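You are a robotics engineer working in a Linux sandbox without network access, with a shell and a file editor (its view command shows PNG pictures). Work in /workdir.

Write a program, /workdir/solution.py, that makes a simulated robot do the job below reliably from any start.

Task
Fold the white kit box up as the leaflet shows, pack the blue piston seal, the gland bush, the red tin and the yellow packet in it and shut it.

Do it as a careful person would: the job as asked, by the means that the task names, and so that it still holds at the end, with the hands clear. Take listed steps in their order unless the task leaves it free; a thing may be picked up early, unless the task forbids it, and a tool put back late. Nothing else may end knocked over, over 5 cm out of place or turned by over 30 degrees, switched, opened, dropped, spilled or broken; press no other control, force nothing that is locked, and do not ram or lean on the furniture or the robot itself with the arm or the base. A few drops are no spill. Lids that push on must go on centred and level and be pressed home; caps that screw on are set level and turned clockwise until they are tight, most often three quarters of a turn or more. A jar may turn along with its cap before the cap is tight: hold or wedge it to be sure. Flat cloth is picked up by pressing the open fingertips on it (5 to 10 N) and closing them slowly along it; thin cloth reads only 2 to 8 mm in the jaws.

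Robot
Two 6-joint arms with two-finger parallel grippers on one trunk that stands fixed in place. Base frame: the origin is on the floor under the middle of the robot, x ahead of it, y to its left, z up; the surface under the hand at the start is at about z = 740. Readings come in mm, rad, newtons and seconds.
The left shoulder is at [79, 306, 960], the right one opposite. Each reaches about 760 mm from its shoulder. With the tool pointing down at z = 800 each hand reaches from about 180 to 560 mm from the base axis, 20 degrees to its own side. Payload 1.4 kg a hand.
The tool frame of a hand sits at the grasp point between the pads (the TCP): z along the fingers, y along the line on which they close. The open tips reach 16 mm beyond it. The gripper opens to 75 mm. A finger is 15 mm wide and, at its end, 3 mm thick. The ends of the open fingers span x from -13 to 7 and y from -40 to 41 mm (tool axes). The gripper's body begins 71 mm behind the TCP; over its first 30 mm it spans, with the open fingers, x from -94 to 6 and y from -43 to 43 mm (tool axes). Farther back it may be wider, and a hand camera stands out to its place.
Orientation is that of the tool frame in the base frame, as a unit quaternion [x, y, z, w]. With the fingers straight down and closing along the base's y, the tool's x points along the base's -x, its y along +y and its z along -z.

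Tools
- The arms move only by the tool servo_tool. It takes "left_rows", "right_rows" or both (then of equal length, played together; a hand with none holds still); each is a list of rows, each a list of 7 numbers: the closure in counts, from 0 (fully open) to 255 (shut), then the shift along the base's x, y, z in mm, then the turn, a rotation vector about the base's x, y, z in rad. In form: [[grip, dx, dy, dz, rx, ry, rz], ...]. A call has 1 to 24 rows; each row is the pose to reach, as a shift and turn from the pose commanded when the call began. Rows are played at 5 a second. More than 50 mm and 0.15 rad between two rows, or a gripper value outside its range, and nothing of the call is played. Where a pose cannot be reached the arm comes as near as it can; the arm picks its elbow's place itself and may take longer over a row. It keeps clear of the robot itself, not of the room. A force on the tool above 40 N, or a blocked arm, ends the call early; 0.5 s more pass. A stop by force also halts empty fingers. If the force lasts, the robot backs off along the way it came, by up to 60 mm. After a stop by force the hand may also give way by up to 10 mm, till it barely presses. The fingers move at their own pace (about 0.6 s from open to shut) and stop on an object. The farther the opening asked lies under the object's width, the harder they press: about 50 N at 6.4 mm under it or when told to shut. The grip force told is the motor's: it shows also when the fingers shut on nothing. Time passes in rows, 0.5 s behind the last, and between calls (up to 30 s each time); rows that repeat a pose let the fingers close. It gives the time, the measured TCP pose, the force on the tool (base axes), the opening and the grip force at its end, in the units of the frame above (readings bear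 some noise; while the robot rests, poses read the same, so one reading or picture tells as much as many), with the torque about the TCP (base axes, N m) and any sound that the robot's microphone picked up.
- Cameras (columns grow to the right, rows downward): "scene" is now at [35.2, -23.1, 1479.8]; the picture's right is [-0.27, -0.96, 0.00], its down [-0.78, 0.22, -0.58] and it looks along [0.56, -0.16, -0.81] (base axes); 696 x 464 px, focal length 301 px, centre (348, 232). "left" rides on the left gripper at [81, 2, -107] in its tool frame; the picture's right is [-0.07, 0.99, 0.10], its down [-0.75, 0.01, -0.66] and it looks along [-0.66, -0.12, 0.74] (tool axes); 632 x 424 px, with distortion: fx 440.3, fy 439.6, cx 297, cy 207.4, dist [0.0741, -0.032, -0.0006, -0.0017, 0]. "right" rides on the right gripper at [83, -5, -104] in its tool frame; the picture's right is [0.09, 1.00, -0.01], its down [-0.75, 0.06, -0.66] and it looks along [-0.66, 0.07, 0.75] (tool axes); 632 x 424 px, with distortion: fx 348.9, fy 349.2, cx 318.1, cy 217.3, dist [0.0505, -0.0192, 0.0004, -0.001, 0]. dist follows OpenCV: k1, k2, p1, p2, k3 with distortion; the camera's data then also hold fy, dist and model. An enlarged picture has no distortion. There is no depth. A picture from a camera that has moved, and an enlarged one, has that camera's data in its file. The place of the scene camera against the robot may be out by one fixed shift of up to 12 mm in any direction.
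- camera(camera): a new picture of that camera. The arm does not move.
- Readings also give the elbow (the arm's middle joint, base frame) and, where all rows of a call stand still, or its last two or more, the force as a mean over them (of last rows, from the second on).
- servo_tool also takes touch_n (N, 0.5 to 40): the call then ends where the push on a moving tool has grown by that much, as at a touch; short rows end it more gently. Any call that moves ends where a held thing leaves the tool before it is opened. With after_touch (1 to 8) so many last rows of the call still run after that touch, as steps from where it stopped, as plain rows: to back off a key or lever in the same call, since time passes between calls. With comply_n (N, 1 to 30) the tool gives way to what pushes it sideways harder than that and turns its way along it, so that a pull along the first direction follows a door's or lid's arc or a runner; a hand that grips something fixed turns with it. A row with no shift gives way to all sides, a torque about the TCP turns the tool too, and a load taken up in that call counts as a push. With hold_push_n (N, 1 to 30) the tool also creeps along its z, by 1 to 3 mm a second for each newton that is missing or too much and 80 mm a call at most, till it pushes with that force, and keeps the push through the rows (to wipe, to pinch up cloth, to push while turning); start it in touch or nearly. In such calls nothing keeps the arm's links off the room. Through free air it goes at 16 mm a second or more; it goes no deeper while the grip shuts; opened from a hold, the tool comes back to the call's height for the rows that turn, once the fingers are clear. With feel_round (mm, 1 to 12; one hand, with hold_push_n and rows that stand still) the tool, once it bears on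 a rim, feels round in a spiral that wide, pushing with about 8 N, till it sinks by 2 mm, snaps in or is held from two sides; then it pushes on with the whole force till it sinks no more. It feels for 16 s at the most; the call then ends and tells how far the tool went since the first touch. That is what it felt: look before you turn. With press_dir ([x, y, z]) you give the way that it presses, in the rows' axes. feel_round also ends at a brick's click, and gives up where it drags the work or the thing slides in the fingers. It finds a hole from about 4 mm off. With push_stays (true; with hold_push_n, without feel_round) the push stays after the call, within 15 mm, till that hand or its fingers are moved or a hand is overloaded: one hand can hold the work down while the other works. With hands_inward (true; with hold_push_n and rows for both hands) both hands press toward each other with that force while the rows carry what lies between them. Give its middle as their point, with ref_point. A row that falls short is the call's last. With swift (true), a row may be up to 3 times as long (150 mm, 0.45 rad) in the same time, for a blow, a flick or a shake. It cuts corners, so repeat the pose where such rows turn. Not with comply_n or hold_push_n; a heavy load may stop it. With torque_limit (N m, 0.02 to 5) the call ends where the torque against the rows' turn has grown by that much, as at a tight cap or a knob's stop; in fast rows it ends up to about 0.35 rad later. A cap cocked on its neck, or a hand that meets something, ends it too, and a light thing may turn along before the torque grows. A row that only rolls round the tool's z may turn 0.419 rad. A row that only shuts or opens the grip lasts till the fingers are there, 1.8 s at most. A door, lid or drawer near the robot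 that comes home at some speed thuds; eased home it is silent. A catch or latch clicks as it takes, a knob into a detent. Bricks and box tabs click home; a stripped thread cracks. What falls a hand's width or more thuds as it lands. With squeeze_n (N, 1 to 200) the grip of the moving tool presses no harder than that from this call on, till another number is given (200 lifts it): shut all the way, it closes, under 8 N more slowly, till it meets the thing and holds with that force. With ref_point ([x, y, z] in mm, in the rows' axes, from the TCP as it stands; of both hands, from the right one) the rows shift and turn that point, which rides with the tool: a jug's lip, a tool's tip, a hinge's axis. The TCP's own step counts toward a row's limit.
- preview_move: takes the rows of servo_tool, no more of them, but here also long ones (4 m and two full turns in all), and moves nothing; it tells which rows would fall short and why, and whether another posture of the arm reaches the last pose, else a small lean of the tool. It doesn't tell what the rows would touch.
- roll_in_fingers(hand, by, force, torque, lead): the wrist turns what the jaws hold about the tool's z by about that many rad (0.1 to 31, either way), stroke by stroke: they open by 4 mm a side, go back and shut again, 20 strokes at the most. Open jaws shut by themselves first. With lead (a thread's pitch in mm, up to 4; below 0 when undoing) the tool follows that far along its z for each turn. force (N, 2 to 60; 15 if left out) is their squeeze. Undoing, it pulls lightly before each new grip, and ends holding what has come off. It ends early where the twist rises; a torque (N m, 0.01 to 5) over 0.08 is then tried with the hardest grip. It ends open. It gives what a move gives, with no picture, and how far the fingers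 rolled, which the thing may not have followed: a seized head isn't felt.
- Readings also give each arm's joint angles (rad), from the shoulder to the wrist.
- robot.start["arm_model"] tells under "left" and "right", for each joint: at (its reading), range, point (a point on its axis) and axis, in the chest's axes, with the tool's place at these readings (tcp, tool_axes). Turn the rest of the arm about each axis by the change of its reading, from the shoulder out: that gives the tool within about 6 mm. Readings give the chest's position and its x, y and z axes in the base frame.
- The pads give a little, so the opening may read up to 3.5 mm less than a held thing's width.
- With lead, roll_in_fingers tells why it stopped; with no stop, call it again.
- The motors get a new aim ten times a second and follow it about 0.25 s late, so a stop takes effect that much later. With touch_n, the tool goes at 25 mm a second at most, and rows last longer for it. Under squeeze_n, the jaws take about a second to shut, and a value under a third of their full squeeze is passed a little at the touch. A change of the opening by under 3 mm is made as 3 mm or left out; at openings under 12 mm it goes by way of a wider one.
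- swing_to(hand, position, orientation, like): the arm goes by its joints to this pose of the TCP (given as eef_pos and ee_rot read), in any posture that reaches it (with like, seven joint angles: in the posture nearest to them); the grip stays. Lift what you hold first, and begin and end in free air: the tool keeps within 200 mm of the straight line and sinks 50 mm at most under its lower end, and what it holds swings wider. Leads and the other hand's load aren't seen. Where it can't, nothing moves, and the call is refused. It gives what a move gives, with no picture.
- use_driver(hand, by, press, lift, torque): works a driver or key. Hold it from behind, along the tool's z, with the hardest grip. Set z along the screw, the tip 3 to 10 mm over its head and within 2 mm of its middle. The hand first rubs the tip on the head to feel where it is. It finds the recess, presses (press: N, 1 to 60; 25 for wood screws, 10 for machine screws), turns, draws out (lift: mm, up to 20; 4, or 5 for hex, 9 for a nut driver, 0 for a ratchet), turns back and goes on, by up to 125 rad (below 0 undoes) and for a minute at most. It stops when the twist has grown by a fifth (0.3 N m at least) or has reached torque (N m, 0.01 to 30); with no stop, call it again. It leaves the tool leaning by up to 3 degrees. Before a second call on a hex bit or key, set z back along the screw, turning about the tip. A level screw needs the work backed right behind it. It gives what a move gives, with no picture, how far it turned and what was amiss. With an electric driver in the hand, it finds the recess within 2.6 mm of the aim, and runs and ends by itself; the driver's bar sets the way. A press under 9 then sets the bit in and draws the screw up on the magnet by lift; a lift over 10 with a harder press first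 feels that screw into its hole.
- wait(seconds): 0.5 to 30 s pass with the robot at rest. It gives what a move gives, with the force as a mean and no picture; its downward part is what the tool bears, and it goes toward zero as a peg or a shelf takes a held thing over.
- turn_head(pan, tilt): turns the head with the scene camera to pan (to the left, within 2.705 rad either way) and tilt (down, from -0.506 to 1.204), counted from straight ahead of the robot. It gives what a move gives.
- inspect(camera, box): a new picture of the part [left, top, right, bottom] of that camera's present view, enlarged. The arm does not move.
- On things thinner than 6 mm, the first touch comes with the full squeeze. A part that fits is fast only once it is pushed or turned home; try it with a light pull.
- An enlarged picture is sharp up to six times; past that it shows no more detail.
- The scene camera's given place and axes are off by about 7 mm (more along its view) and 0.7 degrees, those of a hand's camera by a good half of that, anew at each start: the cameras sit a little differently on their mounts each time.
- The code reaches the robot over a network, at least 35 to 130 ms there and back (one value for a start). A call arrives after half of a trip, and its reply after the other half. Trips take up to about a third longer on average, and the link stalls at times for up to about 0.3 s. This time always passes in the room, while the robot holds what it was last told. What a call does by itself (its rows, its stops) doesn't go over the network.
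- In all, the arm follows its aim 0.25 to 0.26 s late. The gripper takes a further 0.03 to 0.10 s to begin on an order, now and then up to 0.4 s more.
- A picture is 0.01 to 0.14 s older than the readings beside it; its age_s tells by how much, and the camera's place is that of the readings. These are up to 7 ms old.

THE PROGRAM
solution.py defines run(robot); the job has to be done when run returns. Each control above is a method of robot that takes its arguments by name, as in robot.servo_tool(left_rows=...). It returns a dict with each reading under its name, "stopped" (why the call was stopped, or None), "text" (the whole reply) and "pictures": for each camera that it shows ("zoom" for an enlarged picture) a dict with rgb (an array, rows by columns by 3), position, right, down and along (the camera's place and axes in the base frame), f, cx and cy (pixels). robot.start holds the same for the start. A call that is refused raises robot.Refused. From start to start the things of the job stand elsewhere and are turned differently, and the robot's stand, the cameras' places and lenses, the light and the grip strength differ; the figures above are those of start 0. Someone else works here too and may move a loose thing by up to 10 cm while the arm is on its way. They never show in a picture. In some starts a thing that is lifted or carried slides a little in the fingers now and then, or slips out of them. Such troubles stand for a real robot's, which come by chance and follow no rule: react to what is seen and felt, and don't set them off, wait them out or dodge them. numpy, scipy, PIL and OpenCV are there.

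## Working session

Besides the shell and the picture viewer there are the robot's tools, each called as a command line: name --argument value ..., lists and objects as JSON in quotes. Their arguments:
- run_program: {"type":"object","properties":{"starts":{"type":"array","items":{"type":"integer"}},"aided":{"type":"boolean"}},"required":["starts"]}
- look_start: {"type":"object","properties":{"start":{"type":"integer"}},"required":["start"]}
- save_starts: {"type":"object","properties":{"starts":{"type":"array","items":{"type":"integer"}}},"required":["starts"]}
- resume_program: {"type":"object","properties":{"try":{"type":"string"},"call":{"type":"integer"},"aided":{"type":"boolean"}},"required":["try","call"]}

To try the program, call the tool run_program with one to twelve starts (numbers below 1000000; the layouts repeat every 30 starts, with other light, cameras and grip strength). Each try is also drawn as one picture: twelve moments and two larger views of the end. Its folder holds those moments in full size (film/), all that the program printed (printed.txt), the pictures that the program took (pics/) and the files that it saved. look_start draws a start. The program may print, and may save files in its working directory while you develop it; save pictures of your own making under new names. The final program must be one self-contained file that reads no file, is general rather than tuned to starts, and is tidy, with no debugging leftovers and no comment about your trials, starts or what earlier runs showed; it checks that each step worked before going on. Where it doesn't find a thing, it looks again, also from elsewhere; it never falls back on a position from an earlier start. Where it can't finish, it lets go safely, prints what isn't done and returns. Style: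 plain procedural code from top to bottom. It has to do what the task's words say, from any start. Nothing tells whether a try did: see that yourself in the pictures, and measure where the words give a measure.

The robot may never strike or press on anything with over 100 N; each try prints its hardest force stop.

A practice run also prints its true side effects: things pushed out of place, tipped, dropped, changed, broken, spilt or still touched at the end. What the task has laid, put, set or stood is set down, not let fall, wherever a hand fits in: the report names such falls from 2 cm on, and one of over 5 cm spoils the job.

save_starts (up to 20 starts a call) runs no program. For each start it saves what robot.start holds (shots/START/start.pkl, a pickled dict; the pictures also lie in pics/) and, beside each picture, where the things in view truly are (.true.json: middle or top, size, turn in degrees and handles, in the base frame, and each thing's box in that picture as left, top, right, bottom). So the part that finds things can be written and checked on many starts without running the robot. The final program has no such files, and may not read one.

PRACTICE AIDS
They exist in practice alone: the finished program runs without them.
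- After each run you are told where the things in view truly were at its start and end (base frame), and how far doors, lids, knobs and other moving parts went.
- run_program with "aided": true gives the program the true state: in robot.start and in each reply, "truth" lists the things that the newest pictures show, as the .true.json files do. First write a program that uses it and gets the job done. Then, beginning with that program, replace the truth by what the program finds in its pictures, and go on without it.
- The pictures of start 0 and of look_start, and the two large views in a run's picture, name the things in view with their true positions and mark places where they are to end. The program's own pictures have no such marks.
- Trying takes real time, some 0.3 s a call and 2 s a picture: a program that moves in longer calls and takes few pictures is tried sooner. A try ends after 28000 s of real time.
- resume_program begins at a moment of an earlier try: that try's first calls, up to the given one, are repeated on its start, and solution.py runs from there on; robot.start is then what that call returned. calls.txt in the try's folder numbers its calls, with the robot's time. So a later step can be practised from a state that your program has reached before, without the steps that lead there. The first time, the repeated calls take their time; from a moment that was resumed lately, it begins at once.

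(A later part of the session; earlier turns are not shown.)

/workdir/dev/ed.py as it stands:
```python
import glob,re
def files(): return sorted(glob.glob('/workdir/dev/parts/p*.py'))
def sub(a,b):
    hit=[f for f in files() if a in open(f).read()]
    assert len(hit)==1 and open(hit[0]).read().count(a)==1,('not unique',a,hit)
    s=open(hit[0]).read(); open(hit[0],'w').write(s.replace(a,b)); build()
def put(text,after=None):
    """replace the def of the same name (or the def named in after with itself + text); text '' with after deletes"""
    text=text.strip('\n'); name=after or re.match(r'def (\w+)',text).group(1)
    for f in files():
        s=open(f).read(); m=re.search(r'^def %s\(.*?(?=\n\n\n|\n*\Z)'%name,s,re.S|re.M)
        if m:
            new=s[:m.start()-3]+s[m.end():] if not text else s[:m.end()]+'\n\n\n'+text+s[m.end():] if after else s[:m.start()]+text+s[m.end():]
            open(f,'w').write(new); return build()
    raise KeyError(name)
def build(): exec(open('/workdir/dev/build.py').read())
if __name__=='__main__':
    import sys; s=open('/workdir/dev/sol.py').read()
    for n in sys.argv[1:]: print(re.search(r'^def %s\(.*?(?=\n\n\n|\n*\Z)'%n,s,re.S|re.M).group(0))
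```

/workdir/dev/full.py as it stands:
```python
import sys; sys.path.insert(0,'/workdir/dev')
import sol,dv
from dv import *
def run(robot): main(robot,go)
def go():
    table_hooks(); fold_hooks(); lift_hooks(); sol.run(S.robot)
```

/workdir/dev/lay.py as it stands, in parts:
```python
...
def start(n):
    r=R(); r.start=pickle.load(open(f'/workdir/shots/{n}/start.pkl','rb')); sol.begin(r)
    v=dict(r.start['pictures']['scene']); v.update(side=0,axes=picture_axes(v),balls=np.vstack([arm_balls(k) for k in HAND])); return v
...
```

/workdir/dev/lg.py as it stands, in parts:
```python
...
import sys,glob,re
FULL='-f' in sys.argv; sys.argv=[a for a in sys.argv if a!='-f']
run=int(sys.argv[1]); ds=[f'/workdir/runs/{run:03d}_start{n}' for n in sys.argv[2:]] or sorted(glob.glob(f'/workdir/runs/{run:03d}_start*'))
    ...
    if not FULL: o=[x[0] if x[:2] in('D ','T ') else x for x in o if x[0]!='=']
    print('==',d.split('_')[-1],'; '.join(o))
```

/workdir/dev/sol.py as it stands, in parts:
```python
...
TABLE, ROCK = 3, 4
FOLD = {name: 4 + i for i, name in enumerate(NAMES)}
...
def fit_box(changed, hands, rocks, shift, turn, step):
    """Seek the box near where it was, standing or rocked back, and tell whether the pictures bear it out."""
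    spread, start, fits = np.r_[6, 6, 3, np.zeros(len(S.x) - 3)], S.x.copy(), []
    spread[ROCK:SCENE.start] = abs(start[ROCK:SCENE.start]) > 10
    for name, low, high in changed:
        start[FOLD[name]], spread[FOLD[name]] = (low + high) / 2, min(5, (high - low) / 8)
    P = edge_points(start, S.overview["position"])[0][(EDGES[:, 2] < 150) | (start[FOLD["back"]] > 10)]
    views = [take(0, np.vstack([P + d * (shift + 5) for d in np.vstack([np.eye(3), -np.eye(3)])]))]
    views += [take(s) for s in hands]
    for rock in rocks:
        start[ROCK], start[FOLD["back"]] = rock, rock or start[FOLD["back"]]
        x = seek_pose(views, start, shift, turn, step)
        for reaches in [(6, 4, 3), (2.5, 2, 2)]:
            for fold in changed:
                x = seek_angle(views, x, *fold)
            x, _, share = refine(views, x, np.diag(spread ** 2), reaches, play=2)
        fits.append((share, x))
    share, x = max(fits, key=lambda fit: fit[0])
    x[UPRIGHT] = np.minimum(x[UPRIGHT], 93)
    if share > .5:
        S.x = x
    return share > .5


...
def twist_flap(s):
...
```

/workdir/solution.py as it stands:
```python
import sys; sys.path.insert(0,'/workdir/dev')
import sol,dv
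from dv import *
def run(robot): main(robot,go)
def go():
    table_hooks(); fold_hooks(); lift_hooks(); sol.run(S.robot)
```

```bash
cd /workdir && python3 - <<'E'
import sys; sys.path.insert(0,'dev')
from ed import *
sub('''        start[ROCK], start[FOLD["back"]] = rock, rock or start[FOLD["back"]]
''','''        start[ROCK], start[FOLD["back"]], spread[ROCK] = rock, rock or start[FOLD["back"]], rock > 0
''')
s=open('dev/lg.py').read()
s=s.replace("    print('==',","""    if '-v' not in OPT:
        ok=r'(\\d+:(L|R)(8[7-9]|9\\d) (.F-3\\d .B-3\\d|.F(89|9\\d) .B(8[6-9]|9\\d))|\\d+ roll_front .* F(8[7-9]|90) T9\\d I5\\d|\\d+:F89|\\d+ tip_box .* 1[2-6]\\].*|\\d+ raise_lid .* B(8[5-9]|90) Lid\\d RW\\d|\\d+ twist_wings .* B3\\d Lid0 LW5\\d RW(5\\d|6[0-2])|\\d+:B3\\d LW5\\d RW(5\\d|6[0-2])|\\d+ twist_flap .*Fl(5[6-9]|6\\d)|\\d+:B3\\d Fl(5[6-9]|6\\d)/\\?|\\d+:B3\\d( rock3\\d|/\\?)?|\\s*SHORT \\d+ ..twist_flap.. r row 17.*\\s*|\\d+lt)$'
        o=[x for x in o if not re.match(ok,x)]; o=[re.sub(r' rock3\\d$','',x).replace('pickg','g') for x in o]
    print('==',""").replace("FULL='-f' in sys.argv; sys.argv=[a for a in sys.argv if a!='-f']","OPT=sys.argv; FULL='-f' in sys.argv; sys.argv=[a for a in sys.argv if a[0]!='-']")
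open('dev/lg.py','w').write(s)
E
python3 dev/lg.py 83 9; cp dev/full.py solution.py
```

```text
== start9 place [430 0 -90]; 
  20 unsteady 1 0.86
 ; g38; g47; T; D; ^27; 181:L9; ^64; 203:L51; ^54; 264:R42; 
  SHORT 374 ['lift_edge'] l row 1: the arm would meet the other arm; short by 4.0 mm and 0.017 rad; no clear posture r
 ; ^10; 396:F0 T24; 413:F42 T26; clickclick; 557:LW93; 596:RW93; g50; g37; g47; g38; 826 shut_lid t752 [336 1 -90 0] B89 Lid95 Fl85; 831:B89/? Lid95; 
  PRINT The box is folded, packed and shut.
 ; 833 end real997 t762 [336 1 -90 0]
```

run_program --starts '[30,31,32,3,7,10,42,14,34,35,38,41]' --aided true

```text
start 30: the program ran to its end; ended at 965 s after 967 calls; force stops 0; side effects: none; picture: runs/084_start30/film.png
truly, at the start (base frame, mm): white kit box middle [483.0, -205.0, 741.0], turned 46.0 degrees; blue piston seal middle [273.0, -408.0, 748.0], turned 144.0 degrees; white kit box inside top [481.0, -204.0, 743.0], turned 46.0 degrees; gland bush middle [595.0, 189.0, 749.0], turned 157.0 degrees; red tin middle [376.0, 134.0, 749.0], turned -165.0 degrees; yellow packet middle [263.0, -309.0, 750.0], turned -35.0 degrees; white kit box lid flap middle [286.0, -13.0, 741.0], turned to 0.0 degrees (shut 90.0, open 0.0); white kit box left back ear middle [338.0, -216.0, 741.0], turned to 0.0 degrees (shut 90.0, open 0.0); white kit box left side middle [406.0, -283.0, 741.0], turned to 0.0 degrees (shut 90.0, open 0.0); white kit box lid middle [348.0, -73.0, 741.0], turned to 0.0 degrees (shut 90.0, open 0.0); white kit box right lid wing middle [415.0, -1.0, 741.0], turned to 0.0 degrees (shut 90.0, open 0.0); white kit box left lid wing middle [277.0, -142.0, 741.0], turned to 0.0 degrees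 (shut 90.0, open 0.0); white kit box left front ear middle [478.0, -352.0, 741.0], turned to -0.0 degrees (shut 90.0, open 0.0); white kit box back wall middle [413.0, -137.0, 741.0], turned to -0.0 degrees (shut 90.0, open 0.0); white kit box right back ear middle [490.0, -60.0, 741.0], turned to 0.0 degrees (shut 90.0, open 0.0); white kit box front wall middle [552.0, -272.0, 741.0], turned to -0.0 degrees (shut 90.0, open 0.0)
truly, at the end (base frame, mm): white kit box middle [339.0, -46.0, 741.0], turned -93.0 degrees; white kit box inside top [341.0, -46.0, 743.0], turned -93.0 degrees
truly, parts that move: white kit box lid flap turns from 90 (shut) to 0 (open) degrees: 0 at the start, -0.1 to 123 on the way, 86.1 at the end; white kit box left back ear turns from 90 (shut) to 0 (open) degrees: 0 at the start, -78.9 to 172 on the way, 89.5 at the end; white kit box left side turns from 90 (shut) to 0 (open) degrees: 0 at the start, 0 to 161.1 on the way, 91.5 at the end; white kit box lid turns from 90 (shut) to 0 (open) degrees: 0 at the start, -0.6 to 93.5 on the way, 93.5 at the end; white kit box right lid wing turns from 90 (shut) to 0 (open) degrees: 0 at the start, 0 to 172 on the way, 91.9 at the end; white kit box left lid wing turns from 90 (shut) to 0 (open) degrees: 0 at the start, 0 to 172 on the way, 95.2 at the end; white kit box left front ear turns from 90 (shut) to 0 (open) degrees: -0 at the start, -78.9 to 172 on the way, 89.6 at the end; white kit box back wall turns from 90 (shut) to 0 (open) degrees: -0 at the start, -1.2 to 90.5 on the way, 89.4 at the end

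start 31: the program ran to its end; ended at 842 s after 929 calls; force stops 0; side effects: none; picture: runs/084_start31/film.png
truly, at the start (base frame, mm): white kit box middle [375.0, 127.0, 735.0], turned -125.0 degrees; blue piston seal middle [511.0, -131.0, 742.0], turned 153.0 degrees; white kit box inside top [376.0, 126.0, 737.0], turned -125.0 degrees; gland bush middle [295.0, -61.0, 743.0], turned 22.0 degrees; red tin middle [409.0, 330.0, 743.0], turned -101.0 degrees; yellow packet middle [342.0, 415.0, 743.0], turned -92.0 degrees; white kit box left front ear middle [356.0, 273.0, 735.0], turned to -0.0 degrees (shut 90.0, open 0.0); white kit box right side middle [312.0, 37.0, 735.0], turned to 0.0 degrees (shut 90.0, open 0.0); white kit box left side middle [438.0, 216.0, 735.0], turned to 0.0 degrees (shut 90.0, open 0.0); white kit box right back ear middle [391.0, -18.0, 735.0], turned to 0.0 degrees (shut 90.0, open 0.0); white kit box right front ear middle [231.0, 94.0, 735.0], turned to -0.0 degrees (shut 90.0, open 0.0); white kit box front wall middle [296.0, 182.0, 735.0], turned to -0.0 degrees (shut 90.0, open 0.0); white kit box wall top middle [275.0, 197.0, 735.0], turned to -0.0 degrees (shut 90.0, open 0.0); white kit box inner wall middle [254.0, 212.0, 735.0], turned to 0.0 degrees (shut 90.0, open 0.0); white kit box left back ear middle [516.0, 161.0, 735.0], turned to 0.0 degrees (shut 90.0, open 0.0); white kit box back wall middle [454.0, 71.0, 735.0], turned to -0.0 degrees (shut 90.0, open 0.0)
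truly, at the end (base frame, mm): white kit box middle [340.0, -3.0, 735.0], turned -89.0 degrees; white kit box inside top [342.0, -3.0, 737.0], turned -89.0 degrees
truly, parts that move: white kit box left front ear turns from 90 (shut) to 0 (open) degrees: -0 at the start, -78.9 to 172 on the way, 89.6 at the end; white kit box right side turns from 90 (shut) to 0 (open) degrees: 0 at the start, 0 to 161.2 on the way, 91.4 at the end; white kit box left side turns from 90 (shut) to 0 (open) degrees: 0 at the start, 0 to 161.3 on the way, 89.8 at the end; white kit box right back ear turns from 90 (shut) to 0 (open) degrees: 0 at the start, -78.9 to 172 on the way, 89.4 at the end; white kit box right front ear turns from 90 (shut) to 0 (open) degrees: -0 at the start, -78.9 to 172 on the way, 89.6 at the end; white kit box front wall turns from 90 (shut) to 0 (open) degrees: -0 at the start, -0 to 90.6 on the way, 89.4 at the end; white kit box wall top turns from 90 (shut) to 0 (open) degrees: -0 at the start, -0 to 98.2 on the way, 84.9 at the end; white kit box inner wall turns from 90 (shut) to 0 (open) degrees: 0 at the start, -5.4 to 109.9 on the way, 94.1 at the end

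start 32: the program ran to its end; ended at 788 s after 868 calls; force stops 0; side effects: none; picture: runs/084_start32/film.png
truly, at the start (base frame, mm): white kit box middle [435.0, 24.0, 741.0], turned -105.0 degrees; blue piston seal middle [628.0, -249.0, 748.0], turned -105.0 degrees; white kit box inside top [437.0, 23.0, 742.0], turned -105.0 degrees; gland bush middle [371.0, 238.0, 749.0], turned -74.0 degrees; red tin middle [526.0, 227.0, 748.0], turned -72.0 degrees; yellow packet middle [407.0, -253.0, 748.0], turned -59.0 degrees; white kit box left front ear middle [368.0, 155.0, 741.0], turned to -0.0 degrees (shut 90.0, open 0.0); white kit box inner wall middle [292.0, 62.0, 741.0], turned to 0.0 degrees (shut 90.0, open 0.0); white kit box wall top middle [317.0, 56.0, 741.0], turned to -0.0 degrees (shut 90.0, open 0.0); white kit box front wall middle [342.0, 49.0, 741.0], turned to -0.0 degrees (shut 90.0, open 0.0); white kit box left side middle [464.0, 129.0, 741.0], turned to 0.0 degrees (shut 90.0, open 0.0); white kit box right front ear middle [311.0, -56.0, 741.0], turned to -0.0 degrees (shut 90.0, open 0.0); white kit box right side middle [406.0, -82.0, 741.0], turned to 0.0 degrees (shut 90.0, open 0.0); white kit box left back ear middle [556.0, 104.0, 741.0], turned to 0.0 degrees (shut 90.0, open 0.0); white kit box back wall middle [528.0, -2.0, 741.0], turned to -0.0 degrees (shut 90.0, open 0.0); white kit box right back ear middle [499.0, -107.0, 741.0], turned to 0.0 degrees (shut 90.0, open 0.0)
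truly, at the end (base frame, mm): white kit box middle [339.0, -1.0, 741.0], turned -85.0 degrees; white kit box inside top [341.0, -1.0, 742.0], turned -85.0 degrees
truly, parts that move: white kit box left front ear turns from 90 (shut) to 0 (open) degrees: -0 at the start, -77.4 to 172 on the way, 89.6 at the end; white kit box inner wall turns from 90 (shut) to 0 (open) degrees: 0 at the start, -5.4 to 109.6 on the way, 93.8 at the end; white kit box wall top turns from 90 (shut) to 0 (open) degrees: -0 at the start, -0 to 97.3 on the way, 85.2 at the end; white kit box front wall turns from 90 (shut) to 0 (open) degrees: -0 at the start, -0.2 to 90.6 on the way, 89.4 at the end; white kit box left side turns from 90 (shut) to 0 (open) degrees: 0 at the start, 0 to 160.7 on the way, 89.8 at the end; white kit box right front ear turns from 90 (shut) to 0 (open) degrees: -0 at the start, -78.5 to 172 on the way, 89.6 at the end; white kit box right side turns from 90 (shut) to 0 (open) degrees: 0 at the start, 0 to 160.9 on the way, 89.5 at the end; white kit box left back ear turns from 90 (shut) to 0 (open) degrees: 0 at the start, -77.4 to 172 on the way, 89.5 at the end

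start 3: the program ran to its end; ended at 892 s after 1025 calls; force stops 1, the hardest at 40 N; side effects: sk box on the floor; sk bush on the floor; picture: runs/084_start3/film.png
truly, at the start (base frame, mm): white kit box middle [428.0, -78.0, 732.0], turned -111.0 degrees; blue piston seal middle [380.0, -400.0, 739.0], turned 100.0 degrees; white kit box inside top [429.0, -78.0, 733.0], turned -111.0 degrees; gland bush middle [646.0, 59.0, 740.0], turned -36.0 degrees; red tin middle [365.0, -248.0, 739.0], turned 91.0 degrees; yellow packet middle [439.0, 130.0, 739.0], turned -179.0 degrees; white kit box right front ear middle [296.0, -144.0, 732.0], turned to -0.0 degrees (shut 90.0, open 0.0); white kit box right side middle [388.0, -179.0, 732.0], turned to 0.0 degrees (shut 90.0, open 0.0); white kit box right back ear middle [478.0, -214.0, 732.0], turned to 0.0 degrees (shut 90.0, open 0.0); white kit box front wall middle [337.0, -43.0, 732.0], turned to -0.0 degrees (shut 90.0, open 0.0); white kit box wall top middle [313.0, -33.0, 732.0], turned to -0.0 degrees (shut 90.0, open 0.0); white kit box inner wall middle [289.0, -24.0, 732.0], turned to -0.0 degrees (shut 90.0, open 0.0); white kit box back wall middle [518.0, -112.0, 732.0], turned to -0.0 degrees (shut 90.0, open 0.0); white kit box right lid wing middle [570.0, -239.0, 732.0], turned to 0.0 degrees (shut 90.0, open 0.0); white kit box lid middle [603.0, -145.0, 732.0], turned to 0.0 degrees (shut 90.0, open 0.0); white kit box left front ear middle [374.0, 60.0, 732.0], turned to -0.0 degrees (shut 90.0, open 0.0)
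truly, at the end (base frame, mm): white kit box middle [235.0, -191.0, 23.0], turned -142.0 degrees; white kit box inside top [237.0, -193.0, 24.0], turned -142.0 degrees; gland bush middle [355.0, -223.0, 16.0], turned -120.0 degrees; red tin middle [206.0, -220.0, 32.0], turned 76.0 degrees; yellow packet middle [270.0, -199.0, 22.0], turned 117.0 degrees
truly, parts that move: white kit box right front ear turns from 90 (shut) to 0 (open) degrees: -0 at the start, -78.6 to 172 on the way, 89.6 at the end; white kit box right side turns from 90 (shut) to 0 (open) degrees: 0 at the start, 0 to 161 on the way, 90.3 at the end; white kit box right back ear turns from 90 (shut) to 0 (open) degrees: 0 at the start, -78.5 to 172 on the way, 133.7 at the end; white kit box front wall turns from 90 (shut) to 0 (open) degrees: -0 at the start, -0 to 90.6 on the way, 89.3 at the end; white kit box wall top turns from 90 (shut) to 0 (open) degrees: -0 at the start, -0 to 97.6 on the way, 87 at the end; white kit box inner wall turns from 90 (shut) to 0 (open) degrees: -0 at the start, -1.5 to 110.4 on the way, 91.8 at the end; white kit box back wall turns from 90 (shut) to 0 (open) degrees: -0 at the start, -1.2 to 90.5 on the way, -0.1 at the end; white kit box right lid wing turns from 90 (shut) to 0 (open) degrees: 0 at the start, 0 to 172 on the way, 115.6 at the end

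start 7: the program ran to its end; ended at 777 s after 893 calls; force stops 0; side effects: none; picture: runs/084_start7/film.png
truly, at the start (base frame, mm): white kit box middle [395.0, 98.0, 736.0], turned -67.0 degrees; blue piston seal middle [466.0, 350.0, 743.0], turned -120.0 degrees; white kit box inside top [396.0, 99.0, 738.0], turned -67.0 degrees; gland bush middle [522.0, -118.0, 744.0], turned 108.0 degrees; red tin middle [441.0, -296.0, 744.0], turned -18.0 degrees; yellow packet middle [288.0, 335.0, 743.0], turned -64.0 degrees; white kit box left back ear middle [441.0, 236.0, 736.0], turned to 0.0 degrees (shut 90.0, open 0.0); white kit box left side middle [352.0, 199.0, 736.0], turned to 0.0 degrees (shut 90.0, open 0.0); white kit box left lid wing middle [533.0, 263.0, 736.0], turned to 0.0 degrees (shut 90.0, open 0.0); white kit box right front ear middle [345.0, -41.0, 736.0], turned to -0.0 degrees (shut 90.0, open 0.0); white kit box left front ear middle [261.0, 160.0, 736.0], turned to -0.0 degrees (shut 90.0, open 0.0); white kit box inner wall middle [258.0, 41.0, 736.0], turned to 0.0 degrees (shut 90.0, open 0.0); white kit box back wall middle [484.0, 135.0, 736.0], turned to -0.0 degrees (shut 90.0, open 0.0); white kit box wall top middle [281.0, 51.0, 736.0], turned to -0.0 degrees (shut 90.0, open 0.0); white kit box front wall middle [305.0, 61.0, 736.0], turned to -0.0 degrees (shut 90.0, open 0.0); white kit box lid middle [568.0, 171.0, 736.0], turned to 0.0 degrees (shut 90.0, open 0.0)
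truly, at the end (base frame, mm): white kit box middle [342.0, 2.0, 736.0], turned -93.0 degrees; white kit box inside top [343.0, 2.0, 738.0], turned -93.0 degrees
truly, parts that move: white kit box left back ear turns from 90 (shut) to 0 (open) degrees: 0 at the start, -75.9 to 172 on the way, 89.4 at the end; white kit box left side turns from 90 (shut) to 0 (open) degrees: 0 at the start, 0 to 160.4 on the way, 89.7 at the end; white kit box left lid wing turns from 90 (shut) to 0 (open) degrees: 0 at the start, -0.3 to 172 on the way, 91.5 at the end; white kit box right front ear turns from 90 (shut) to 0 (open) degrees: -0 at the start, -78.9 to 172 on the way, 89.6 at the end; white kit box left front ear turns from 90 (shut) to 0 (open) degrees: -0 at the start, -75.9 to 172 on the way, 89.6 at the end; white kit box inner wall turns from 90 (shut) to 0 (open) degrees: 0 at the start, -5.9 to 108.6 on the way, 94.1 at the end; white kit box back wall turns from 90 (shut) to 0 (open) degrees: -0 at the start, -0.9 to 90.5 on the way, 88.8 at the end; white kit box wall top turns from 90 (shut) to 0 (open) degrees: -0 at the start, -0.1 to 97.6 on the way, 84.9 at the end

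start 10: the program ran to its end; ended at 761 s after 837 calls; force stops 1, the hardest at 40 N; side effects: none; picture: runs/084_start10/film.png
truly, at the start (base frame, mm): white kit box middle [329.0, 61.0, 735.0], turned -87.0 degrees; blue piston seal middle [423.0, 333.0, 743.0], turned 120.0 degrees; white kit box inside top [331.0, 61.0, 736.0], turned -87.0 degrees; gland bush middle [264.0, 235.0, 742.0], turned 155.0 degrees; red tin middle [439.0, -266.0, 743.0], turned 148.0 degrees; yellow packet middle [643.0, -187.0, 743.0], turned -12.0 degrees; white kit box left side middle [323.0, 170.0, 735.0], turned to 0.0 degrees (shut 90.0, open 0.0); white kit box left back ear middle [419.0, 175.0, 735.0], turned to 0.0 degrees (shut 90.0, open 0.0); white kit box right side middle [335.0, -48.0, 735.0], turned to 0.0 degrees (shut 90.0, open 0.0); white kit box left front ear middle [224.0, 165.0, 735.0], turned to -0.0 degrees (shut 90.0, open 0.0); white kit box right front ear middle [236.0, -53.0, 735.0], turned to -0.0 degrees (shut 90.0, open 0.0); white kit box back wall middle [426.0, 67.0, 735.0], turned to -0.0 degrees (shut 90.0, open 0.0); white kit box left lid wing middle [514.0, 171.0, 735.0], turned to 0.0 degrees (shut 90.0, open 0.0); white kit box right back ear middle [431.0, -42.0, 735.0], turned to 0.0 degrees (shut 90.0, open 0.0); white kit box front wall middle [232.0, 56.0, 735.0], turned to -0.0 degrees (shut 90.0, open 0.0); white kit box wall top middle [206.0, 55.0, 735.0], turned to -0.0 degrees (shut 90.0, open 0.0)
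truly, at the end (base frame, mm): white kit box middle [342.0, -4.0, 735.0], turned -87.0 degrees; white kit box inside top [343.0, -4.0, 736.0], turned -87.0 degrees
truly, parts that move: white kit box left side turns from 90 (shut) to 0 (open) degrees: 0 at the start, 0 to 161 on the way, 89.6 at the end; white kit box left back ear turns from 90 (shut) to 0 (open) degrees: 0 at the start, -78.7 to 172 on the way, 89.4 at the end; white kit box right side turns from 90 (shut) to 0 (open) degrees: 0 at the start, 0 to 160.8 on the way, 90.7 at the end; white kit box left front ear turns from 90 (shut) to 0 (open) degrees: -0 at the start, -78.8 to 172 on the way, 89.6 at the end; white kit box right front ear turns from 90 (shut) to 0 (open) degrees: -0 at the start, -77.9 to 172 on the way, 89.6 at the end; white kit box back wall turns from 90 (shut) to 0 (open) degrees: -0 at the start, -1.1 to 90.5 on the way, 88.3 at the end; white kit box left lid wing turns from 90 (shut) to 0 (open) degrees: 0 at the start, 0 to 172 on the way, 93.4 at the end; white kit box right back ear turns from 90 (shut) to 0 (open) degrees: 0 at the start, -77.9 to 172 on the way, 89.5 at the end

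start 42: the program ran to its end; ended at 867 s after 976 calls; force stops 0; side effects: none; picture: runs/084_start42/film.png
truly, at the start (base frame, mm): white kit box middle [499.0, -54.0, 737.0], turned -133.0 degrees; blue piston seal middle [356.0, 259.0, 744.0], turned 32.0 degrees; white kit box inside top [500.0, -56.0, 738.0], turned -133.0 degrees; gland bush middle [395.0, -311.0, 744.0], turned 101.0 degrees; red tin middle [392.0, -195.0, 744.0], turned -14.0 degrees; yellow packet middle [583.0, 235.0, 744.0], turned -151.0 degrees; white kit box inner wall middle [390.0, 46.0, 737.0], turned to 0.0 degrees (shut 90.0, open 0.0); white kit box wall top middle [409.0, 29.0, 737.0], turned to -0.0 degrees (shut 90.0, open 0.0); white kit box front wall middle [428.0, 11.0, 737.0], turned to -0.0 degrees (shut 90.0, open 0.0); white kit box right front ear middle [352.0, -67.0, 737.0], turned to -0.0 degrees (shut 90.0, open 0.0); white kit box left front ear middle [500.0, 93.0, 737.0], turned to -0.0 degrees (shut 90.0, open 0.0); white kit box right side middle [424.0, -135.0, 737.0], turned to 0.0 degrees (shut 90.0, open 0.0); white kit box right back ear middle [495.0, -200.0, 737.0], turned to 0.0 degrees (shut 90.0, open 0.0); white kit box left side middle [573.0, 26.0, 737.0], turned to 0.0 degrees (shut 90.0, open 0.0); white kit box back wall middle [570.0, -120.0, 737.0], turned to -0.0 degrees (shut 90.0, open 0.0); white kit box right lid wing middle [572.0, -257.0, 737.0], turned to 0.0 degrees (shut 90.0, open 0.0)
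truly, at the end (base frame, mm): white kit box middle [334.0, 2.0, 737.0], turned -88.0 degrees; white kit box inside top [335.0, 2.0, 738.0], turned -88.0 degrees
truly, parts that move: white kit box inner wall turns from 90 (shut) to 0 (open) degrees: 0 at the start, -4.7 to 108.9 on the way, 93.3 at the end; white kit box wall top turns from 90 (shut) to 0 (open) degrees: -0 at the start, -0 to 97.9 on the way, 85.8 at the end; white kit box front wall turns from 90 (shut) to 0 (open) degrees: -0 at the start, -0 to 90.6 on the way, 89.4 at the end; white kit box right front ear turns from 90 (shut) to 0 (open) degrees: -0 at the start, -78.9 to 172 on the way, 89.6 at the end; white kit box left front ear turns from 90 (shut) to 0 (open) degrees: -0 at the start, -78.6 to 172 on the way, 89.6 at the end; white kit box right side turns from 90 (shut) to 0 (open) degrees: 0 at the start, 0 to 161.2 on the way, 90.3 at the end; white kit box right back ear turns from 90 (shut) to 0 (open) degrees: 0 at the start, -78.9 to 172 on the way, 89.4 at the end; white kit box left side turns from 90 (shut) to 0 (open) degrees: 0 at the start, 0 to 161 on the way, 90.9 at the end

start 14: the program ran to its end; ended at 503 s after 574 calls; force stops 1, the hardest at 46 N; side effects: none; picture: runs/084_start14/film.png
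truly, at the start (base frame, mm): white kit box middle [331.0, 111.0, 741.0], turned -123.0 degrees; blue piston seal middle [339.0, -203.0, 749.0], turned 74.0 degrees; white kit box inside top [332.0, 110.0, 743.0], turned -123.0 degrees; gland bush middle [321.0, 300.0, 749.0], turned 29.0 degrees; red tin middle [272.0, -127.0, 749.0], turned 7.0 degrees; yellow packet middle [195.0, 356.0, 750.0], turned -120.0 degrees; white kit box right side middle [271.0, 19.0, 741.0], turned to 0.0 degrees (shut 90.0, open 0.0); white kit box right back ear middle [352.0, -33.0, 741.0], turned to 0.0 degrees (shut 90.0, open 0.0); white kit box right front ear middle [188.0, 73.0, 741.0], turned to -0.0 degrees (shut 90.0, open 0.0); white kit box back wall middle [412.0, 58.0, 742.0], turned to 0.0 degrees (shut 90.0, open 0.0); white kit box right lid wing middle [437.0, -76.0, 741.0], turned to 0.0 degrees (shut 90.0, open 0.0); white kit box front wall middle [249.0, 164.0, 741.0], turned to 0.0 degrees (shut 90.0, open 0.0); white kit box left front ear middle [306.0, 256.0, 741.0], turned to -0.0 degrees (shut 90.0, open 0.0); white kit box wall top middle [228.0, 178.0, 741.0], turned to 0.0 degrees (shut 90.0, open 0.0); white kit box lid middle [489.0, 9.0, 741.0], turned to -0.0 degrees (shut 90.0, open 0.0); white kit box inner wall middle [206.0, 191.0, 741.0], turned to 0.0 degrees (shut 90.0, open 0.0)
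truly, at the end (base frame, mm): white kit box middle [321.0, -193.0, 759.0], turned -41.0 degrees; blue piston seal middle [341.0, -242.0, 749.0], turned 67.0 degrees; white kit box inside top [322.0, -191.0, 760.0], turned -41.0 degrees; gland bush middle [321.0, 300.0, 749.0], turned 29.0 degrees; red tin middle [354.0, -337.0, 749.0], turned -69.0 degrees; yellow packet middle [195.0, 356.0, 750.0], turned -120.0 degrees; white kit box wall top middle [283.0, -237.0, 820.0], turned to 84.2 degrees (shut 90.0, open 0.0); white kit box front wall middle [278.0, -243.0, 799.0], turned to 89.4 degrees (shut 90.0, open 0.0); white kit box inner wall middle [282.0, -238.0, 798.0], turned to 94.9 degrees (shut 90.0, open 0.0); white kit box right side middle [391.0, -246.0, 781.0], turned to 88.9 degrees (shut 90.0, open 0.0); leaflet middle [606.0, 466.0, 873.0], turned -84.0 degrees; white kit box left side middle [259.0, -132.0, 781.0], turned to 88.9 degrees (shut 90.0, open 0.0)
truly, parts that move: white kit box right side turns from 90 (shut) to 0 (open) degrees: 0 at the start, 0 to 160.8 on the way, 88.9 at the end; white kit box right back ear turns from 90 (shut) to 0 (open) degrees: 0 at the start, -77.8 to 172 on the way, 88.8 at the end; white kit box right front ear turns from 90 (shut) to 0 (open) degrees: -0 at the start, -77.8 to 172 on the way, 89.6 at the end; white kit box back wall turns from 90 (shut) to 0 (open) degrees: 0 at the start, -1.1 to 86.5 on the way, 34 at the end; white kit box right lid wing turns from 90 (shut) to 0 (open) degrees: 0 at the start, 0 to 33.5 on the way, 20 at the end; white kit box front wall turns from 90 (shut) to 0 (open) degrees: 0 at the start, 0 to 90.6 on the way, 89.4 at the end; white kit box left front ear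 turns from 90 (shut) to 0 (open) degrees: -0 at the start, -47.6 to 172 on the way, 89.6 at the end; white kit box wall top turns from 90 (shut) to 0 (open) degrees: 0 at the start, -0.1 to 98.3 on the way, 84.2 at the end

start 34: the program ran to its end; ended at 967 s after 1025 calls; force stops 0; side effects: none; picture: runs/084_start34/film.png
truly, at the start (base frame, mm): white kit box middle [497.0, 154.0, 745.0], turned 73.0 degrees; blue piston seal middle [431.0, -16.0, 753.0], turned -36.0 degrees; white kit box inside top [495.0, 155.0, 747.0], turned 73.0 degrees; gland bush middle [471.0, 398.0, 753.0], turned -109.0 degrees; red tin middle [373.0, 420.0, 753.0], turned 175.0 degrees; yellow packet middle [388.0, -164.0, 753.0], turned -157.0 degrees; white kit box right lid wing middle [344.0, 306.0, 745.0], turned to 0.0 degrees (shut 90.0, open 0.0); white kit box left lid wing middle [285.0, 117.0, 745.0], turned to 0.0 degrees (shut 90.0, open 0.0); white kit box right back ear middle [438.0, 287.0, 745.0], turned to 0.0 degrees (shut 90.0, open 0.0); white kit box lid middle [317.0, 211.0, 745.0], turned to 0.0 degrees (shut 90.0, open 0.0); white kit box left back ear middle [372.0, 79.0, 745.0], turned to 0.0 degrees (shut 90.0, open 0.0); white kit box lid flap middle [234.0, 237.0, 745.0], turned to 0.0 degrees (shut 90.0, open 0.0); white kit box back wall middle [404.0, 183.0, 745.0], turned to -0.0 degrees (shut 90.0, open 0.0); white kit box left side middle [464.0, 50.0, 745.0], turned to 0.0 degrees (shut 90.0, open 0.0); white kit box right side middle [529.0, 258.0, 745.0], turned to 0.0 degrees (shut 90.0, open 0.0); white kit box left front ear middle [559.0, 21.0, 745.0], turned to -0.0 degrees (shut 90.0, open 0.0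)
truly, at the end (base frame, mm): white kit box middle [330.0, -3.0, 745.0], turned -84.0 degrees; white kit box inside top [332.0, -3.0, 747.0], turned -84.0 degrees
truly, parts that move: white kit box right lid wing turns from 90 (shut) to 0 (open) degrees: 0 at the start, -0.9 to 172 on the way, 92.3 at the end; white kit box left lid wing turns from 90 (shut) to 0 (open) degrees: 0 at the start, 0 to 172 on the way, 91.7 at the end; white kit box right back ear turns from 90 (shut) to 0 (open) degrees: 0 at the start, -78.9 to 172 on the way, 89.5 at the end; white kit box lid turns from 90 (shut) to 0 (open) degrees: 0 at the start, -1 to 94.9 on the way, 94.9 at the end; white kit box left back ear turns from 90 (shut) to 0 (open) degrees: 0 at the start, -78.9 to 172 on the way, 89.4 at the end; white kit box lid flap turns from 90 (shut) to 0 (open) degrees: 0 at the start, -0.4 to 124.9 on the way, 84.7 at the end; white kit box back wall turns from 90 (shut) to 0 (open) degrees: -0 at the start, -0.8 to 90.5 on the way, 88.4 at the end; white kit box left side turns from 90 (shut) to 0 (open) degrees: 0 at the start, 0 to 161.3 on the way, 89.8 at the end

start 35: the program ran to its end; ended at 730 s after 756 calls; force stops 1, the hardest at 40 N; side effects: none; picture: runs/084_start35/film.png
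truly, at the start (base frame, mm): white kit box middle [364.0, -9.0, 742.0], turned -87.0 degrees; blue piston seal middle [398.0, -228.0, 748.0], turned -38.0 degrees; white kit box inside top [365.0, -9.0, 743.0], turned -87.0 degrees; gland bush middle [378.0, 236.0, 749.0], turned 70.0 degrees; red tin middle [339.0, -319.0, 749.0], turned -112.0 degrees; yellow packet middle [260.0, 240.0, 750.0], turned 56.0 degrees; white kit box left side middle [359.0, 100.0, 742.0], turned to 0.0 degrees (shut 90.0, open 0.0); white kit box left front ear middle [260.0, 96.0, 742.0], turned to -0.0 degrees (shut 90.0, open 0.0); white kit box front wall middle [267.0, -13.0, 742.0], turned to -0.0 degrees (shut 90.0, open 0.0); white kit box left back ear middle [455.0, 104.0, 742.0], turned to 0.0 degrees (shut 90.0, open 0.0); white kit box wall top middle [241.0, -14.0, 742.0], turned to -0.0 degrees (shut 90.0, open 0.0); white kit box inner wall middle [216.0, -15.0, 742.0], turned to 0.0 degrees (shut 90.0, open 0.0); white kit box right front ear middle [270.0, -122.0, 742.0], turned to -0.0 degrees (shut 90.0, open 0.0); white kit box back wall middle [460.0, -4.0, 742.0], turned to -0.0 degrees (shut 90.0, open 0.0); white kit box right side middle [369.0, -118.0, 742.0], turned to 0.0 degrees (shut 90.0, open 0.0); white kit box left lid wing middle [550.0, 99.0, 742.0], turned to 0.0 degrees (shut 90.0, open 0.0)
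truly, at the end (base frame, mm): white kit box middle [321.0, -13.0, 742.0], turned -81.0 degrees; white kit box inside top [323.0, -12.0, 743.0], turned -81.0 degrees; leaflet middle [627.0, 431.0, 873.0], turned -72.0 degrees
truly, parts that move: white kit box left side turns from 90 (shut) to 0 (open) degrees: 0 at the start, 0 to 160.8 on the way, 91.4 at the end; white kit box left front ear turns from 90 (shut) to 0 (open) degrees: -0 at the start, -78.2 to 172 on the way, 89.6 at the end; white kit box front wall turns from 90 (shut) to 0 (open) degrees: -0 at the start, -0 to 90.6 on the way, 89.4 at the end; white kit box left back ear turns from 90 (shut) to 0 (open) degrees: 0 at the start, -78.1 to 172 on the way, 89.5 at the end; white kit box wall top turns from 90 (shut) to 0 (open) degrees: -0 at the start, -0 to 98.7 on the way, 84.1 at the end; white kit box inner wall turns from 90 (shut) to 0 (open) degrees: 0 at the start, -6.9 to 110.2 on the way, 94.9 at the end; white kit box right front ear turns from 90 (shut) to 0 (open) degrees: -0 at the start, -78.8 to 172 on the way, 89.6 at the end; white kit box back wall turns from 90 (shut) to 0 (open) degrees: -0 at the start, -0.9 to 90.5 on the way, 88.4 at the end

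start 38: the program ran to its end; ended at 813 s after 809 calls; force stops 0; side effects: none; picture: runs/084_start38/film.png
truly, at the start (base frame, mm): white kit box middle [431.0, -131.0, 741.0], turned -125.0 degrees; blue piston seal middle [392.0, -398.0, 748.0], turned -106.0 degrees; white kit box inside top [432.0, -132.0, 743.0], turned -125.0 degrees; gland bush middle [601.0, 164.0, 749.0], turned -126.0 degrees; red tin middle [261.0, -395.0, 748.0], turned -157.0 degrees; yellow packet middle [437.0, 134.0, 749.0], turned 112.0 degrees; white kit box right side middle [368.0, -220.0, 741.0], turned to 0.0 degrees (shut 90.0, open 0.0); white kit box right front ear middle [287.0, -162.0, 741.0], turned to -0.0 degrees (shut 90.0, open 0.0); white kit box right back ear middle [446.0, -275.0, 741.0], turned to 0.0 degrees (shut 90.0, open 0.0); white kit box front wall middle [352.0, -75.0, 741.0], turned to -0.0 degrees (shut 90.0, open 0.0); white kit box wall top middle [331.0, -60.0, 741.0], turned to -0.0 degrees (shut 90.0, open 0.0); white kit box inner wall middle [310.0, -45.0, 741.0], turned to 0.0 degrees (shut 90.0, open 0.0); white kit box back wall middle [510.0, -186.0, 741.0], turned to -0.0 degrees (shut 90.0, open 0.0); white kit box right lid wing middle [530.0, -322.0, 741.0], turned to 0.0 degrees (shut 90.0, open 0.0); white kit box left side middle [494.0, -41.0, 741.0], turned to 0.0 degrees (shut 90.0, open 0.0); white kit box lid middle [585.0, -239.0, 741.0], turned to 0.0 degrees (shut 90.0, open 0.0)
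truly, at the end (base frame, mm): white kit box middle [333.0, -39.0, 741.0], turned -90.0 degrees; white kit box inside top [335.0, -39.0, 743.0], turned -90.0 degrees
truly, parts that move: white kit box right side turns from 90 (shut) to 0 (open) degrees: 0 at the start, 0 to 161 on the way, 90.7 at the end; white kit box right front ear turns from 90 (shut) to 0 (open) degrees: -0 at the start, -78.9 to 172 on the way, 89.6 at the end; white kit box right back ear turns from 90 (shut) to 0 (open) degrees: 0 at the start, -78.9 to 172 on the way, 89.4 at the end; white kit box front wall turns from 90 (shut) to 0 (open) degrees: -0 at the start, -0.1 to 90.6 on the way, 89.4 at the end; white kit box wall top turns from 90 (shut) to 0 (open) degrees: -0 at the start, -0 to 98.4 on the way, 85.3 at the end; white kit box inner wall turns from 90 (shut) to 0 (open) degrees: 0 at the start, -8 to 109.4 on the way, 94 at the end; white kit box back wall turns from 90 (shut) to 0 (open) degrees: -0 at the start, -1.1 to 90.5 on the way, 88.5 at the end; white kit box right lid wing turns from 90 (shut) to 0 (open) degrees: 0 at the start, -0.2 to 172 on the way, 91.8 at the end

start 41: the program ran to its end; ended at 255 s after 286 calls; force stops 0; side effects: none; picture: runs/084_start41/film.png
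truly, at the start (base frame, mm): white kit box middle [448.0, -66.0, 750.0], turned -123.0 degrees; blue piston seal middle [576.0, 135.0, 756.0], turned -129.0 degrees; white kit box inside top [449.0, -67.0, 752.0], turned -123.0 degrees; gland bush middle [542.0, 288.0, 758.0], turned 174.0 degrees; red tin middle [295.0, -173.0, 758.0], turned -42.0 degrees; yellow packet middle [344.0, -364.0, 757.0], turned -32.0 degrees; white kit box right side middle [389.0, -158.0, 750.0], turned to 0.0 degrees (shut 90.0, open 0.0); white kit box right back ear middle [470.0, -210.0, 750.0], turned to 0.0 degrees (shut 90.0, open 0.0); white kit box right front ear middle [306.0, -105.0, 750.0], turned to -0.0 degrees (shut 90.0, open 0.0); white kit box back wall middle [529.0, -118.0, 750.0], turned to -0.0 degrees (shut 90.0, open 0.0); white kit box right lid wing middle [556.0, -253.0, 750.0], turned to 0.0 degrees (shut 90.0, open 0.0); white kit box front wall middle [366.0, -14.0, 750.0], turned to -0.0 degrees (shut 90.0, open 0.0); white kit box wall top middle [345.0, 0.0, 750.0], turned to -0.0 degrees (shut 90.0, open 0.0); white kit box inner wall middle [323.0, 13.0, 750.0], turned to 0.0 degrees (shut 90.0, open 0.0); white kit box lid middle [607.0, -168.0, 750.0], turned to 0.0 degrees (shut 90.0, open 0.0); white kit box left side middle [507.0, 26.0, 750.0], turned to 0.0 degrees (shut 90.0, open 0.0)
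truly, at the end (base frame, mm): white kit box middle [430.0, -116.0, 750.0], turned -105.0 degrees; blue piston seal middle [459.0, 226.0, 756.0], turned -121.0 degrees; white kit box inside top [432.0, -116.0, 752.0], turned -105.0 degrees; gland bush middle [542.0, 288.0, 758.0], turned 174.0 degrees; red tin middle [437.0, -350.0, 758.0], turned -109.0 degrees; yellow packet middle [344.0, -364.0, 757.0], turned -32.0 degrees; white kit box right front ear middle [307.0, -196.0, 750.0], turned to 0.0 degrees (shut 90.0, open 0.0); white kit box right side middle [403.0, -221.0, 750.0], turned to 0.1 degrees (shut 90.0, open 0.0); white kit box right back ear middle [496.0, -245.0, 750.0], turned to 0.1 degrees (shut 90.0, open 0.0)
truly, parts that move: white kit box right side turns from 90 (shut) to 0 (open) degrees: 0 at the start, 0 to 0.1 on the way, 0.1 at the end; white kit box right back ear turns from 90 (shut) to 0 (open) degrees: 0 at the start, 0 to 0.1 on the way, 0.1 at the end; white kit box right front ear turns from 90 (shut) to 0 (open) degrees: -0 at the start, -0 to -0 on the way, 0 at the end; white kit box back wall turns from 90 (shut) to 0 (open) degrees: -0 at the start, -0 to -0 on the way, -0 at the end; white kit box right lid wing turns from 90 (shut) to 0 (open) degrees: 0 at the start, 0 to 0 on the way, 0 at the end; white kit box front wall turns from 90 (shut) to 0 (open) degrees: -0 at the start, -0 to 0.1 on the way, 0 at the end; white kit box wall top turns from 90 (shut) to 0 (open) degrees: -0 at the start, -0 to -0 on the way, 0 at the end; white kit box inner wall turns from 90 (shut) to 0 (open) degrees: 0 at the start, 0 to 0 on the way, 0 at the end
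```

```bash
cd /workdir && python3 dev/lg.py 84
```

```text
== start10 place [430 0 -96]; 
  20 unsteady 1 0.94
 ; g41; T; D; T; D; ^37; 168:L14; ^43; 229:R25; ^11; 
  SHORT 345 ['lift_front'] l row 1: the arm would meet the other arm; short by 11.0 mm and 0.087 rad; no clear posture 
 ; 
  PRINT lift_front: the arm would meet the other arm
 ; 360:F0 T19; 375:F9 T31; 387:F42 T29; clickclick; 453 raise_lid t405 [354 3 -89 0] B86 Lid10 RW4; 531:LW96; 572:RW93; g50; 614:LW89/96; 
  STOP 643 stopped in row 5 (left hand): the force on the tool passed its limit at 40 N 
 ; carry_in:; g38; 682:LW88/96; g46; g40; 830 shut_lid t751 [342 -4 -87 0] B88 Lid94 LW93 RW91 Fl85; 
  PRINT The box is folded, packed and shut.
 ; 837 end real982 t761 [342 -4 -87 0]
== start14 place [430 0 -96]; g48; g46; D; T; D; 
  182 unsteady -1 0.39
 ; ^26; 222:L10; ^52; 242:L48; 278:L86 LF-32 LB-32; ^21; 305:R4; ^41; 325:R43; ^8; 444:F1 T21; 462:F43 T24; clickclick; 528 raise_lid t450 [352 -4 -90 0] B86 Lid10 RW4; 
  STOP 534 stopped in row 3 (left hand): the arm was blocked (forearm on something outside); the commanded pose is now th
 ; 
  NOTE 534 the left forearm leant on something, up to 19 N
 ; twist_wings:; 543:B48 LW28/0 RW34/0 rock4 0.52; 
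  STOP 545 stopped in row 13 (left hand): the force on the tool passed its limit at 46 N 
 ; twist_flap:; 
  PRINT Gave up because the box is not to be seen. 
 ; 574 end real666 t502 [321 -193 -41 14] B34 Lid41 LW-17 RW20
== start3 place [440 -100 -99]; g45; g41; 
  PRINT advance_blank: the gland bush is not in the jaws
 ; g40; T; T; D; ^22; 255:L9; ^68; 271:L53; ^24; 330:R8; ^42; 348:R18; 
  SHORT 454 ['lift_edge'] l row 1: the arm would meet the other arm; short by 8.0 mm and 0.017 rad; no clear posture r
 ; ^9; 483:F0 T3; ^13; 503:F14 T14; 
  STOP 508 stopped in row 11 (left hand): the force on the tool passed its limit at 40 N 
 ; raise_front:; 518:F10 T10; ^84; 
  SHORT 528 ['lift_front'] l row 3: the arm would meet the other arm; short by 4.0 mm and 0.035 rad; no clear posture r
 ; 538:F33/41 T28/14; 541:F34/41; clickclick; 589:F89 I91; 683:LW93; 722:RW95; g53; g40; g45; g41; 
  NOTE 995 heard: thud, thud, thud, thud
 ; 995 shut_lid t852 [223 -172 -141 25] LB128 RB134 B0 Lid120 LW120 RW116 Fl117; 
  PRINT Gave up because the box is not to be seen. 
 ; 1025 end real1212 t892 [235 -191 -142 24]
== start30 place [420 -110 -99]; 
  19 unsteady -1 0.92
 ; g40; g48; D; T; D; T; D; T; g38; D; T; T; D; ^15; 316:L7; ^56; 336:L57; 370:L91 LF-39 LB-40; ^28; 397:R9; ^96; 417:R48; ^8; 
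  SHORT 523 ['lift_front'] l row 6: the arm would meet the other arm; short by 8.0 mm and 0.0 rad; no clear posture rea
 ; 530:F1 T38; 545:F42 T34; clickclick; 683:LW97; 722:RW93; g48; g41; g48; g38; 960 shut_lid t955 [339 -46 -93 0] B89 Lid94 Fl86; 
  PRINT The box is folded, packed and shut.
 ; 967 end real1195 t965 [339 -46 -93 0]
== start31 place [430 0 -96]; 
  12 unsteady 1 0.21
 ; g53; 
  PRINT advance_blank: the gland bush is not in the jaws
 ; g37; D; T; T; D; ^24; 231:L9; ^38; 249:L16; ^36; 314:R14; 348:R91 RF-40 RB-40; ^10; 431:F0 T14; ^8; 447:F2 T22; 465:F41 T23; clickclick; 606:LW93; 645:RW94; g54; g37; g42; g41; 
  PRINT carry_in: the yellow packet is not in the jaws
 ; g41; 922 shut_lid t832 [340 -3 -89 0] B88 Lid95 Fl85; 
  PRINT The box is folded, packed and shut.
 ; 929 end real1064 t842 [340 -3 -89 0]
== start32 place [440 0 -96]; 
  20 unsteady 1 0.89
 ; g38; D; T; D; ^25; 156:L10; ^90; 172:L57; ^19; 233:R8; ^40; 251:R19; ^9; 362:F0 T14; ^0; 379:F6 T17; 394:F10 T39/16 I0/23; 406:F42 T28/16 I0/10; clickclick; 499:B35 LW61/53 RW58; 554:LW94; 595:RW93; g48; g48; g38; g42; g42; 861 shut_lid t778 [339 -1 -85 0] B89 Lid94 Fl86; 
  PRINT The box is folded, packed and shut.
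 ; 868 end real1034 t788 [339 -1 -85 0]
== start34 place [430 0 -96]; g48; g36; g44; g52; D; T; D; T; D; T; T; T; D; T; D; ^28; 363:L9; ^41; 383:L18; ^22; 442:R8; ^48; 462:R49; ^8; 
  SHORT 568 ['lift_front'] l row 5: the arm would meet the other arm; short by 18.0 mm and 0.017 rad; no clear posture 
 ; 576:F0 T16; 591:F6 T34 I6; 603:F40 T31; clickclick; 743:LW94; 782:RW94; g52; g36; g48; g45; 1018 shut_lid t957 [330 -3 -84 0] B88 Lid95 LW92 Fl85; 
  PRINT The box is folded, packed and shut.
 ; 1025 end real1212 t967 [330 -3 -84 0]
== start35 place [430 0 -96]; D; T; ^51; 109:L36; ^15; 168:R3; ^56; 186:R52; ^12; 297:F0 T12; ^5; 313:F5 T19; 331:F42 T22; clickclick; 474:LW96; 
  STOP 505 stopped in row 3 (right hand): the force on the tool passed its limit at 40 N 
 ; fold_wing:; 513:RW99; g50; g37; g45; g39; 749 shut_lid t719 [321 -13 -81 0] B88 Lid95 Fl84; 
  PRINT The box is folded, packed and shut.
 ; 756 end real963 t730 [321 -13 -81 0]
== start38 place [430 -90 -102]; g43; T; T; D; ^34; 152:L12; ^15; 209:R3; ^45; 231:R46; 263:R92 RF-40 RB-40; ^10; 344:F0 T15; 347:RB84; ^0; 361:RB84 F5 T20; 379:F44 T21; clickclick; 521:LW93; 558:RW94; g51; g37; g42; g43; 802 shut_lid t803 [333 -39 -90 0] B88 Lid95 LW91 Fl84; 
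  PRINT The box is folded, packed and shut.
 ; 809 end real1035 t813 [333 -39 -90 0] RW92
== start41 place [420 -120 -102]; g41; g52; T; D; 
  PRINT lift_side: the left hand cannot reach [458.  30. 834.]
 ; 157:L0; 
  PRINT lift_side: the left hand cannot reach [457.  30. 834.]
 ; 168:L0; 179:L0; 190:L0; 201:L0; 
  PRINT lift_side: the left hand cannot reach [456.  30. 834.]
 ; 212:L0; 223:L0; 
  PRINT lift_side: the left hand cannot reach [456.  29. 834.]
 ; 234:L0; 245:L0; 
  PRINT lift_side: the left hand cannot reach [455.  29. 834.]
 ; 256:L0; 267:L0; 
  PRINT lift_side: the left hand cannot reach [455.  30. 834.]
 ; 278:L0; 
  PRINT Gave up because the left side does not stay up. 
 ; 286 end real278 t255 [430 -116 -105 0]
== start42 place [452 0 -96]; 
  19 unsteady -1 0.88
 ; g36; g44; T; g44; g36; T; D; D; ^18; 263:L8; ^72; 283:L56; ^22; 346:R9; ^37; 366:R15; ^8; 481:F1 T17; ^12; 498:F5 T21; 516:F41 T31/22; clickclick; 656:LW94; 697:RW94; g46; g36; g44; g40; g40; 969 shut_lid t856 [334 2 -88 0] I93 B87 Lid95 Fl84; 
  PRINT The box is folded, packed and shut.
 ; 976 end real1132 t867 [334 2 -88 0]
== start7 place [430 0 -96]; g40; D; T; T; D; D; T; ^22; 192:L9; ^64; 210:L40; ^25; 273:R7; ^62; 291:R52; 
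  SHORT 395 ['lift_edge'] l row 1: the arm would meet the other arm; short by 4.0 mm and 0.0 rad; no clear posture rea
 ; ^10; 423:F0 T5; ^5; 445:F0 T24; 463:F42 T24 0.55; clickclick; 603:LW93; 646:RW95; g51; g40; g46; g40; 886 shut_lid t767 [342 2 -93 0] B89 Lid95 Fl84; 
  PRINT The box is folded, packed and shut.
 ; 893 end real1025 t777 [342 2 -93 0]
```

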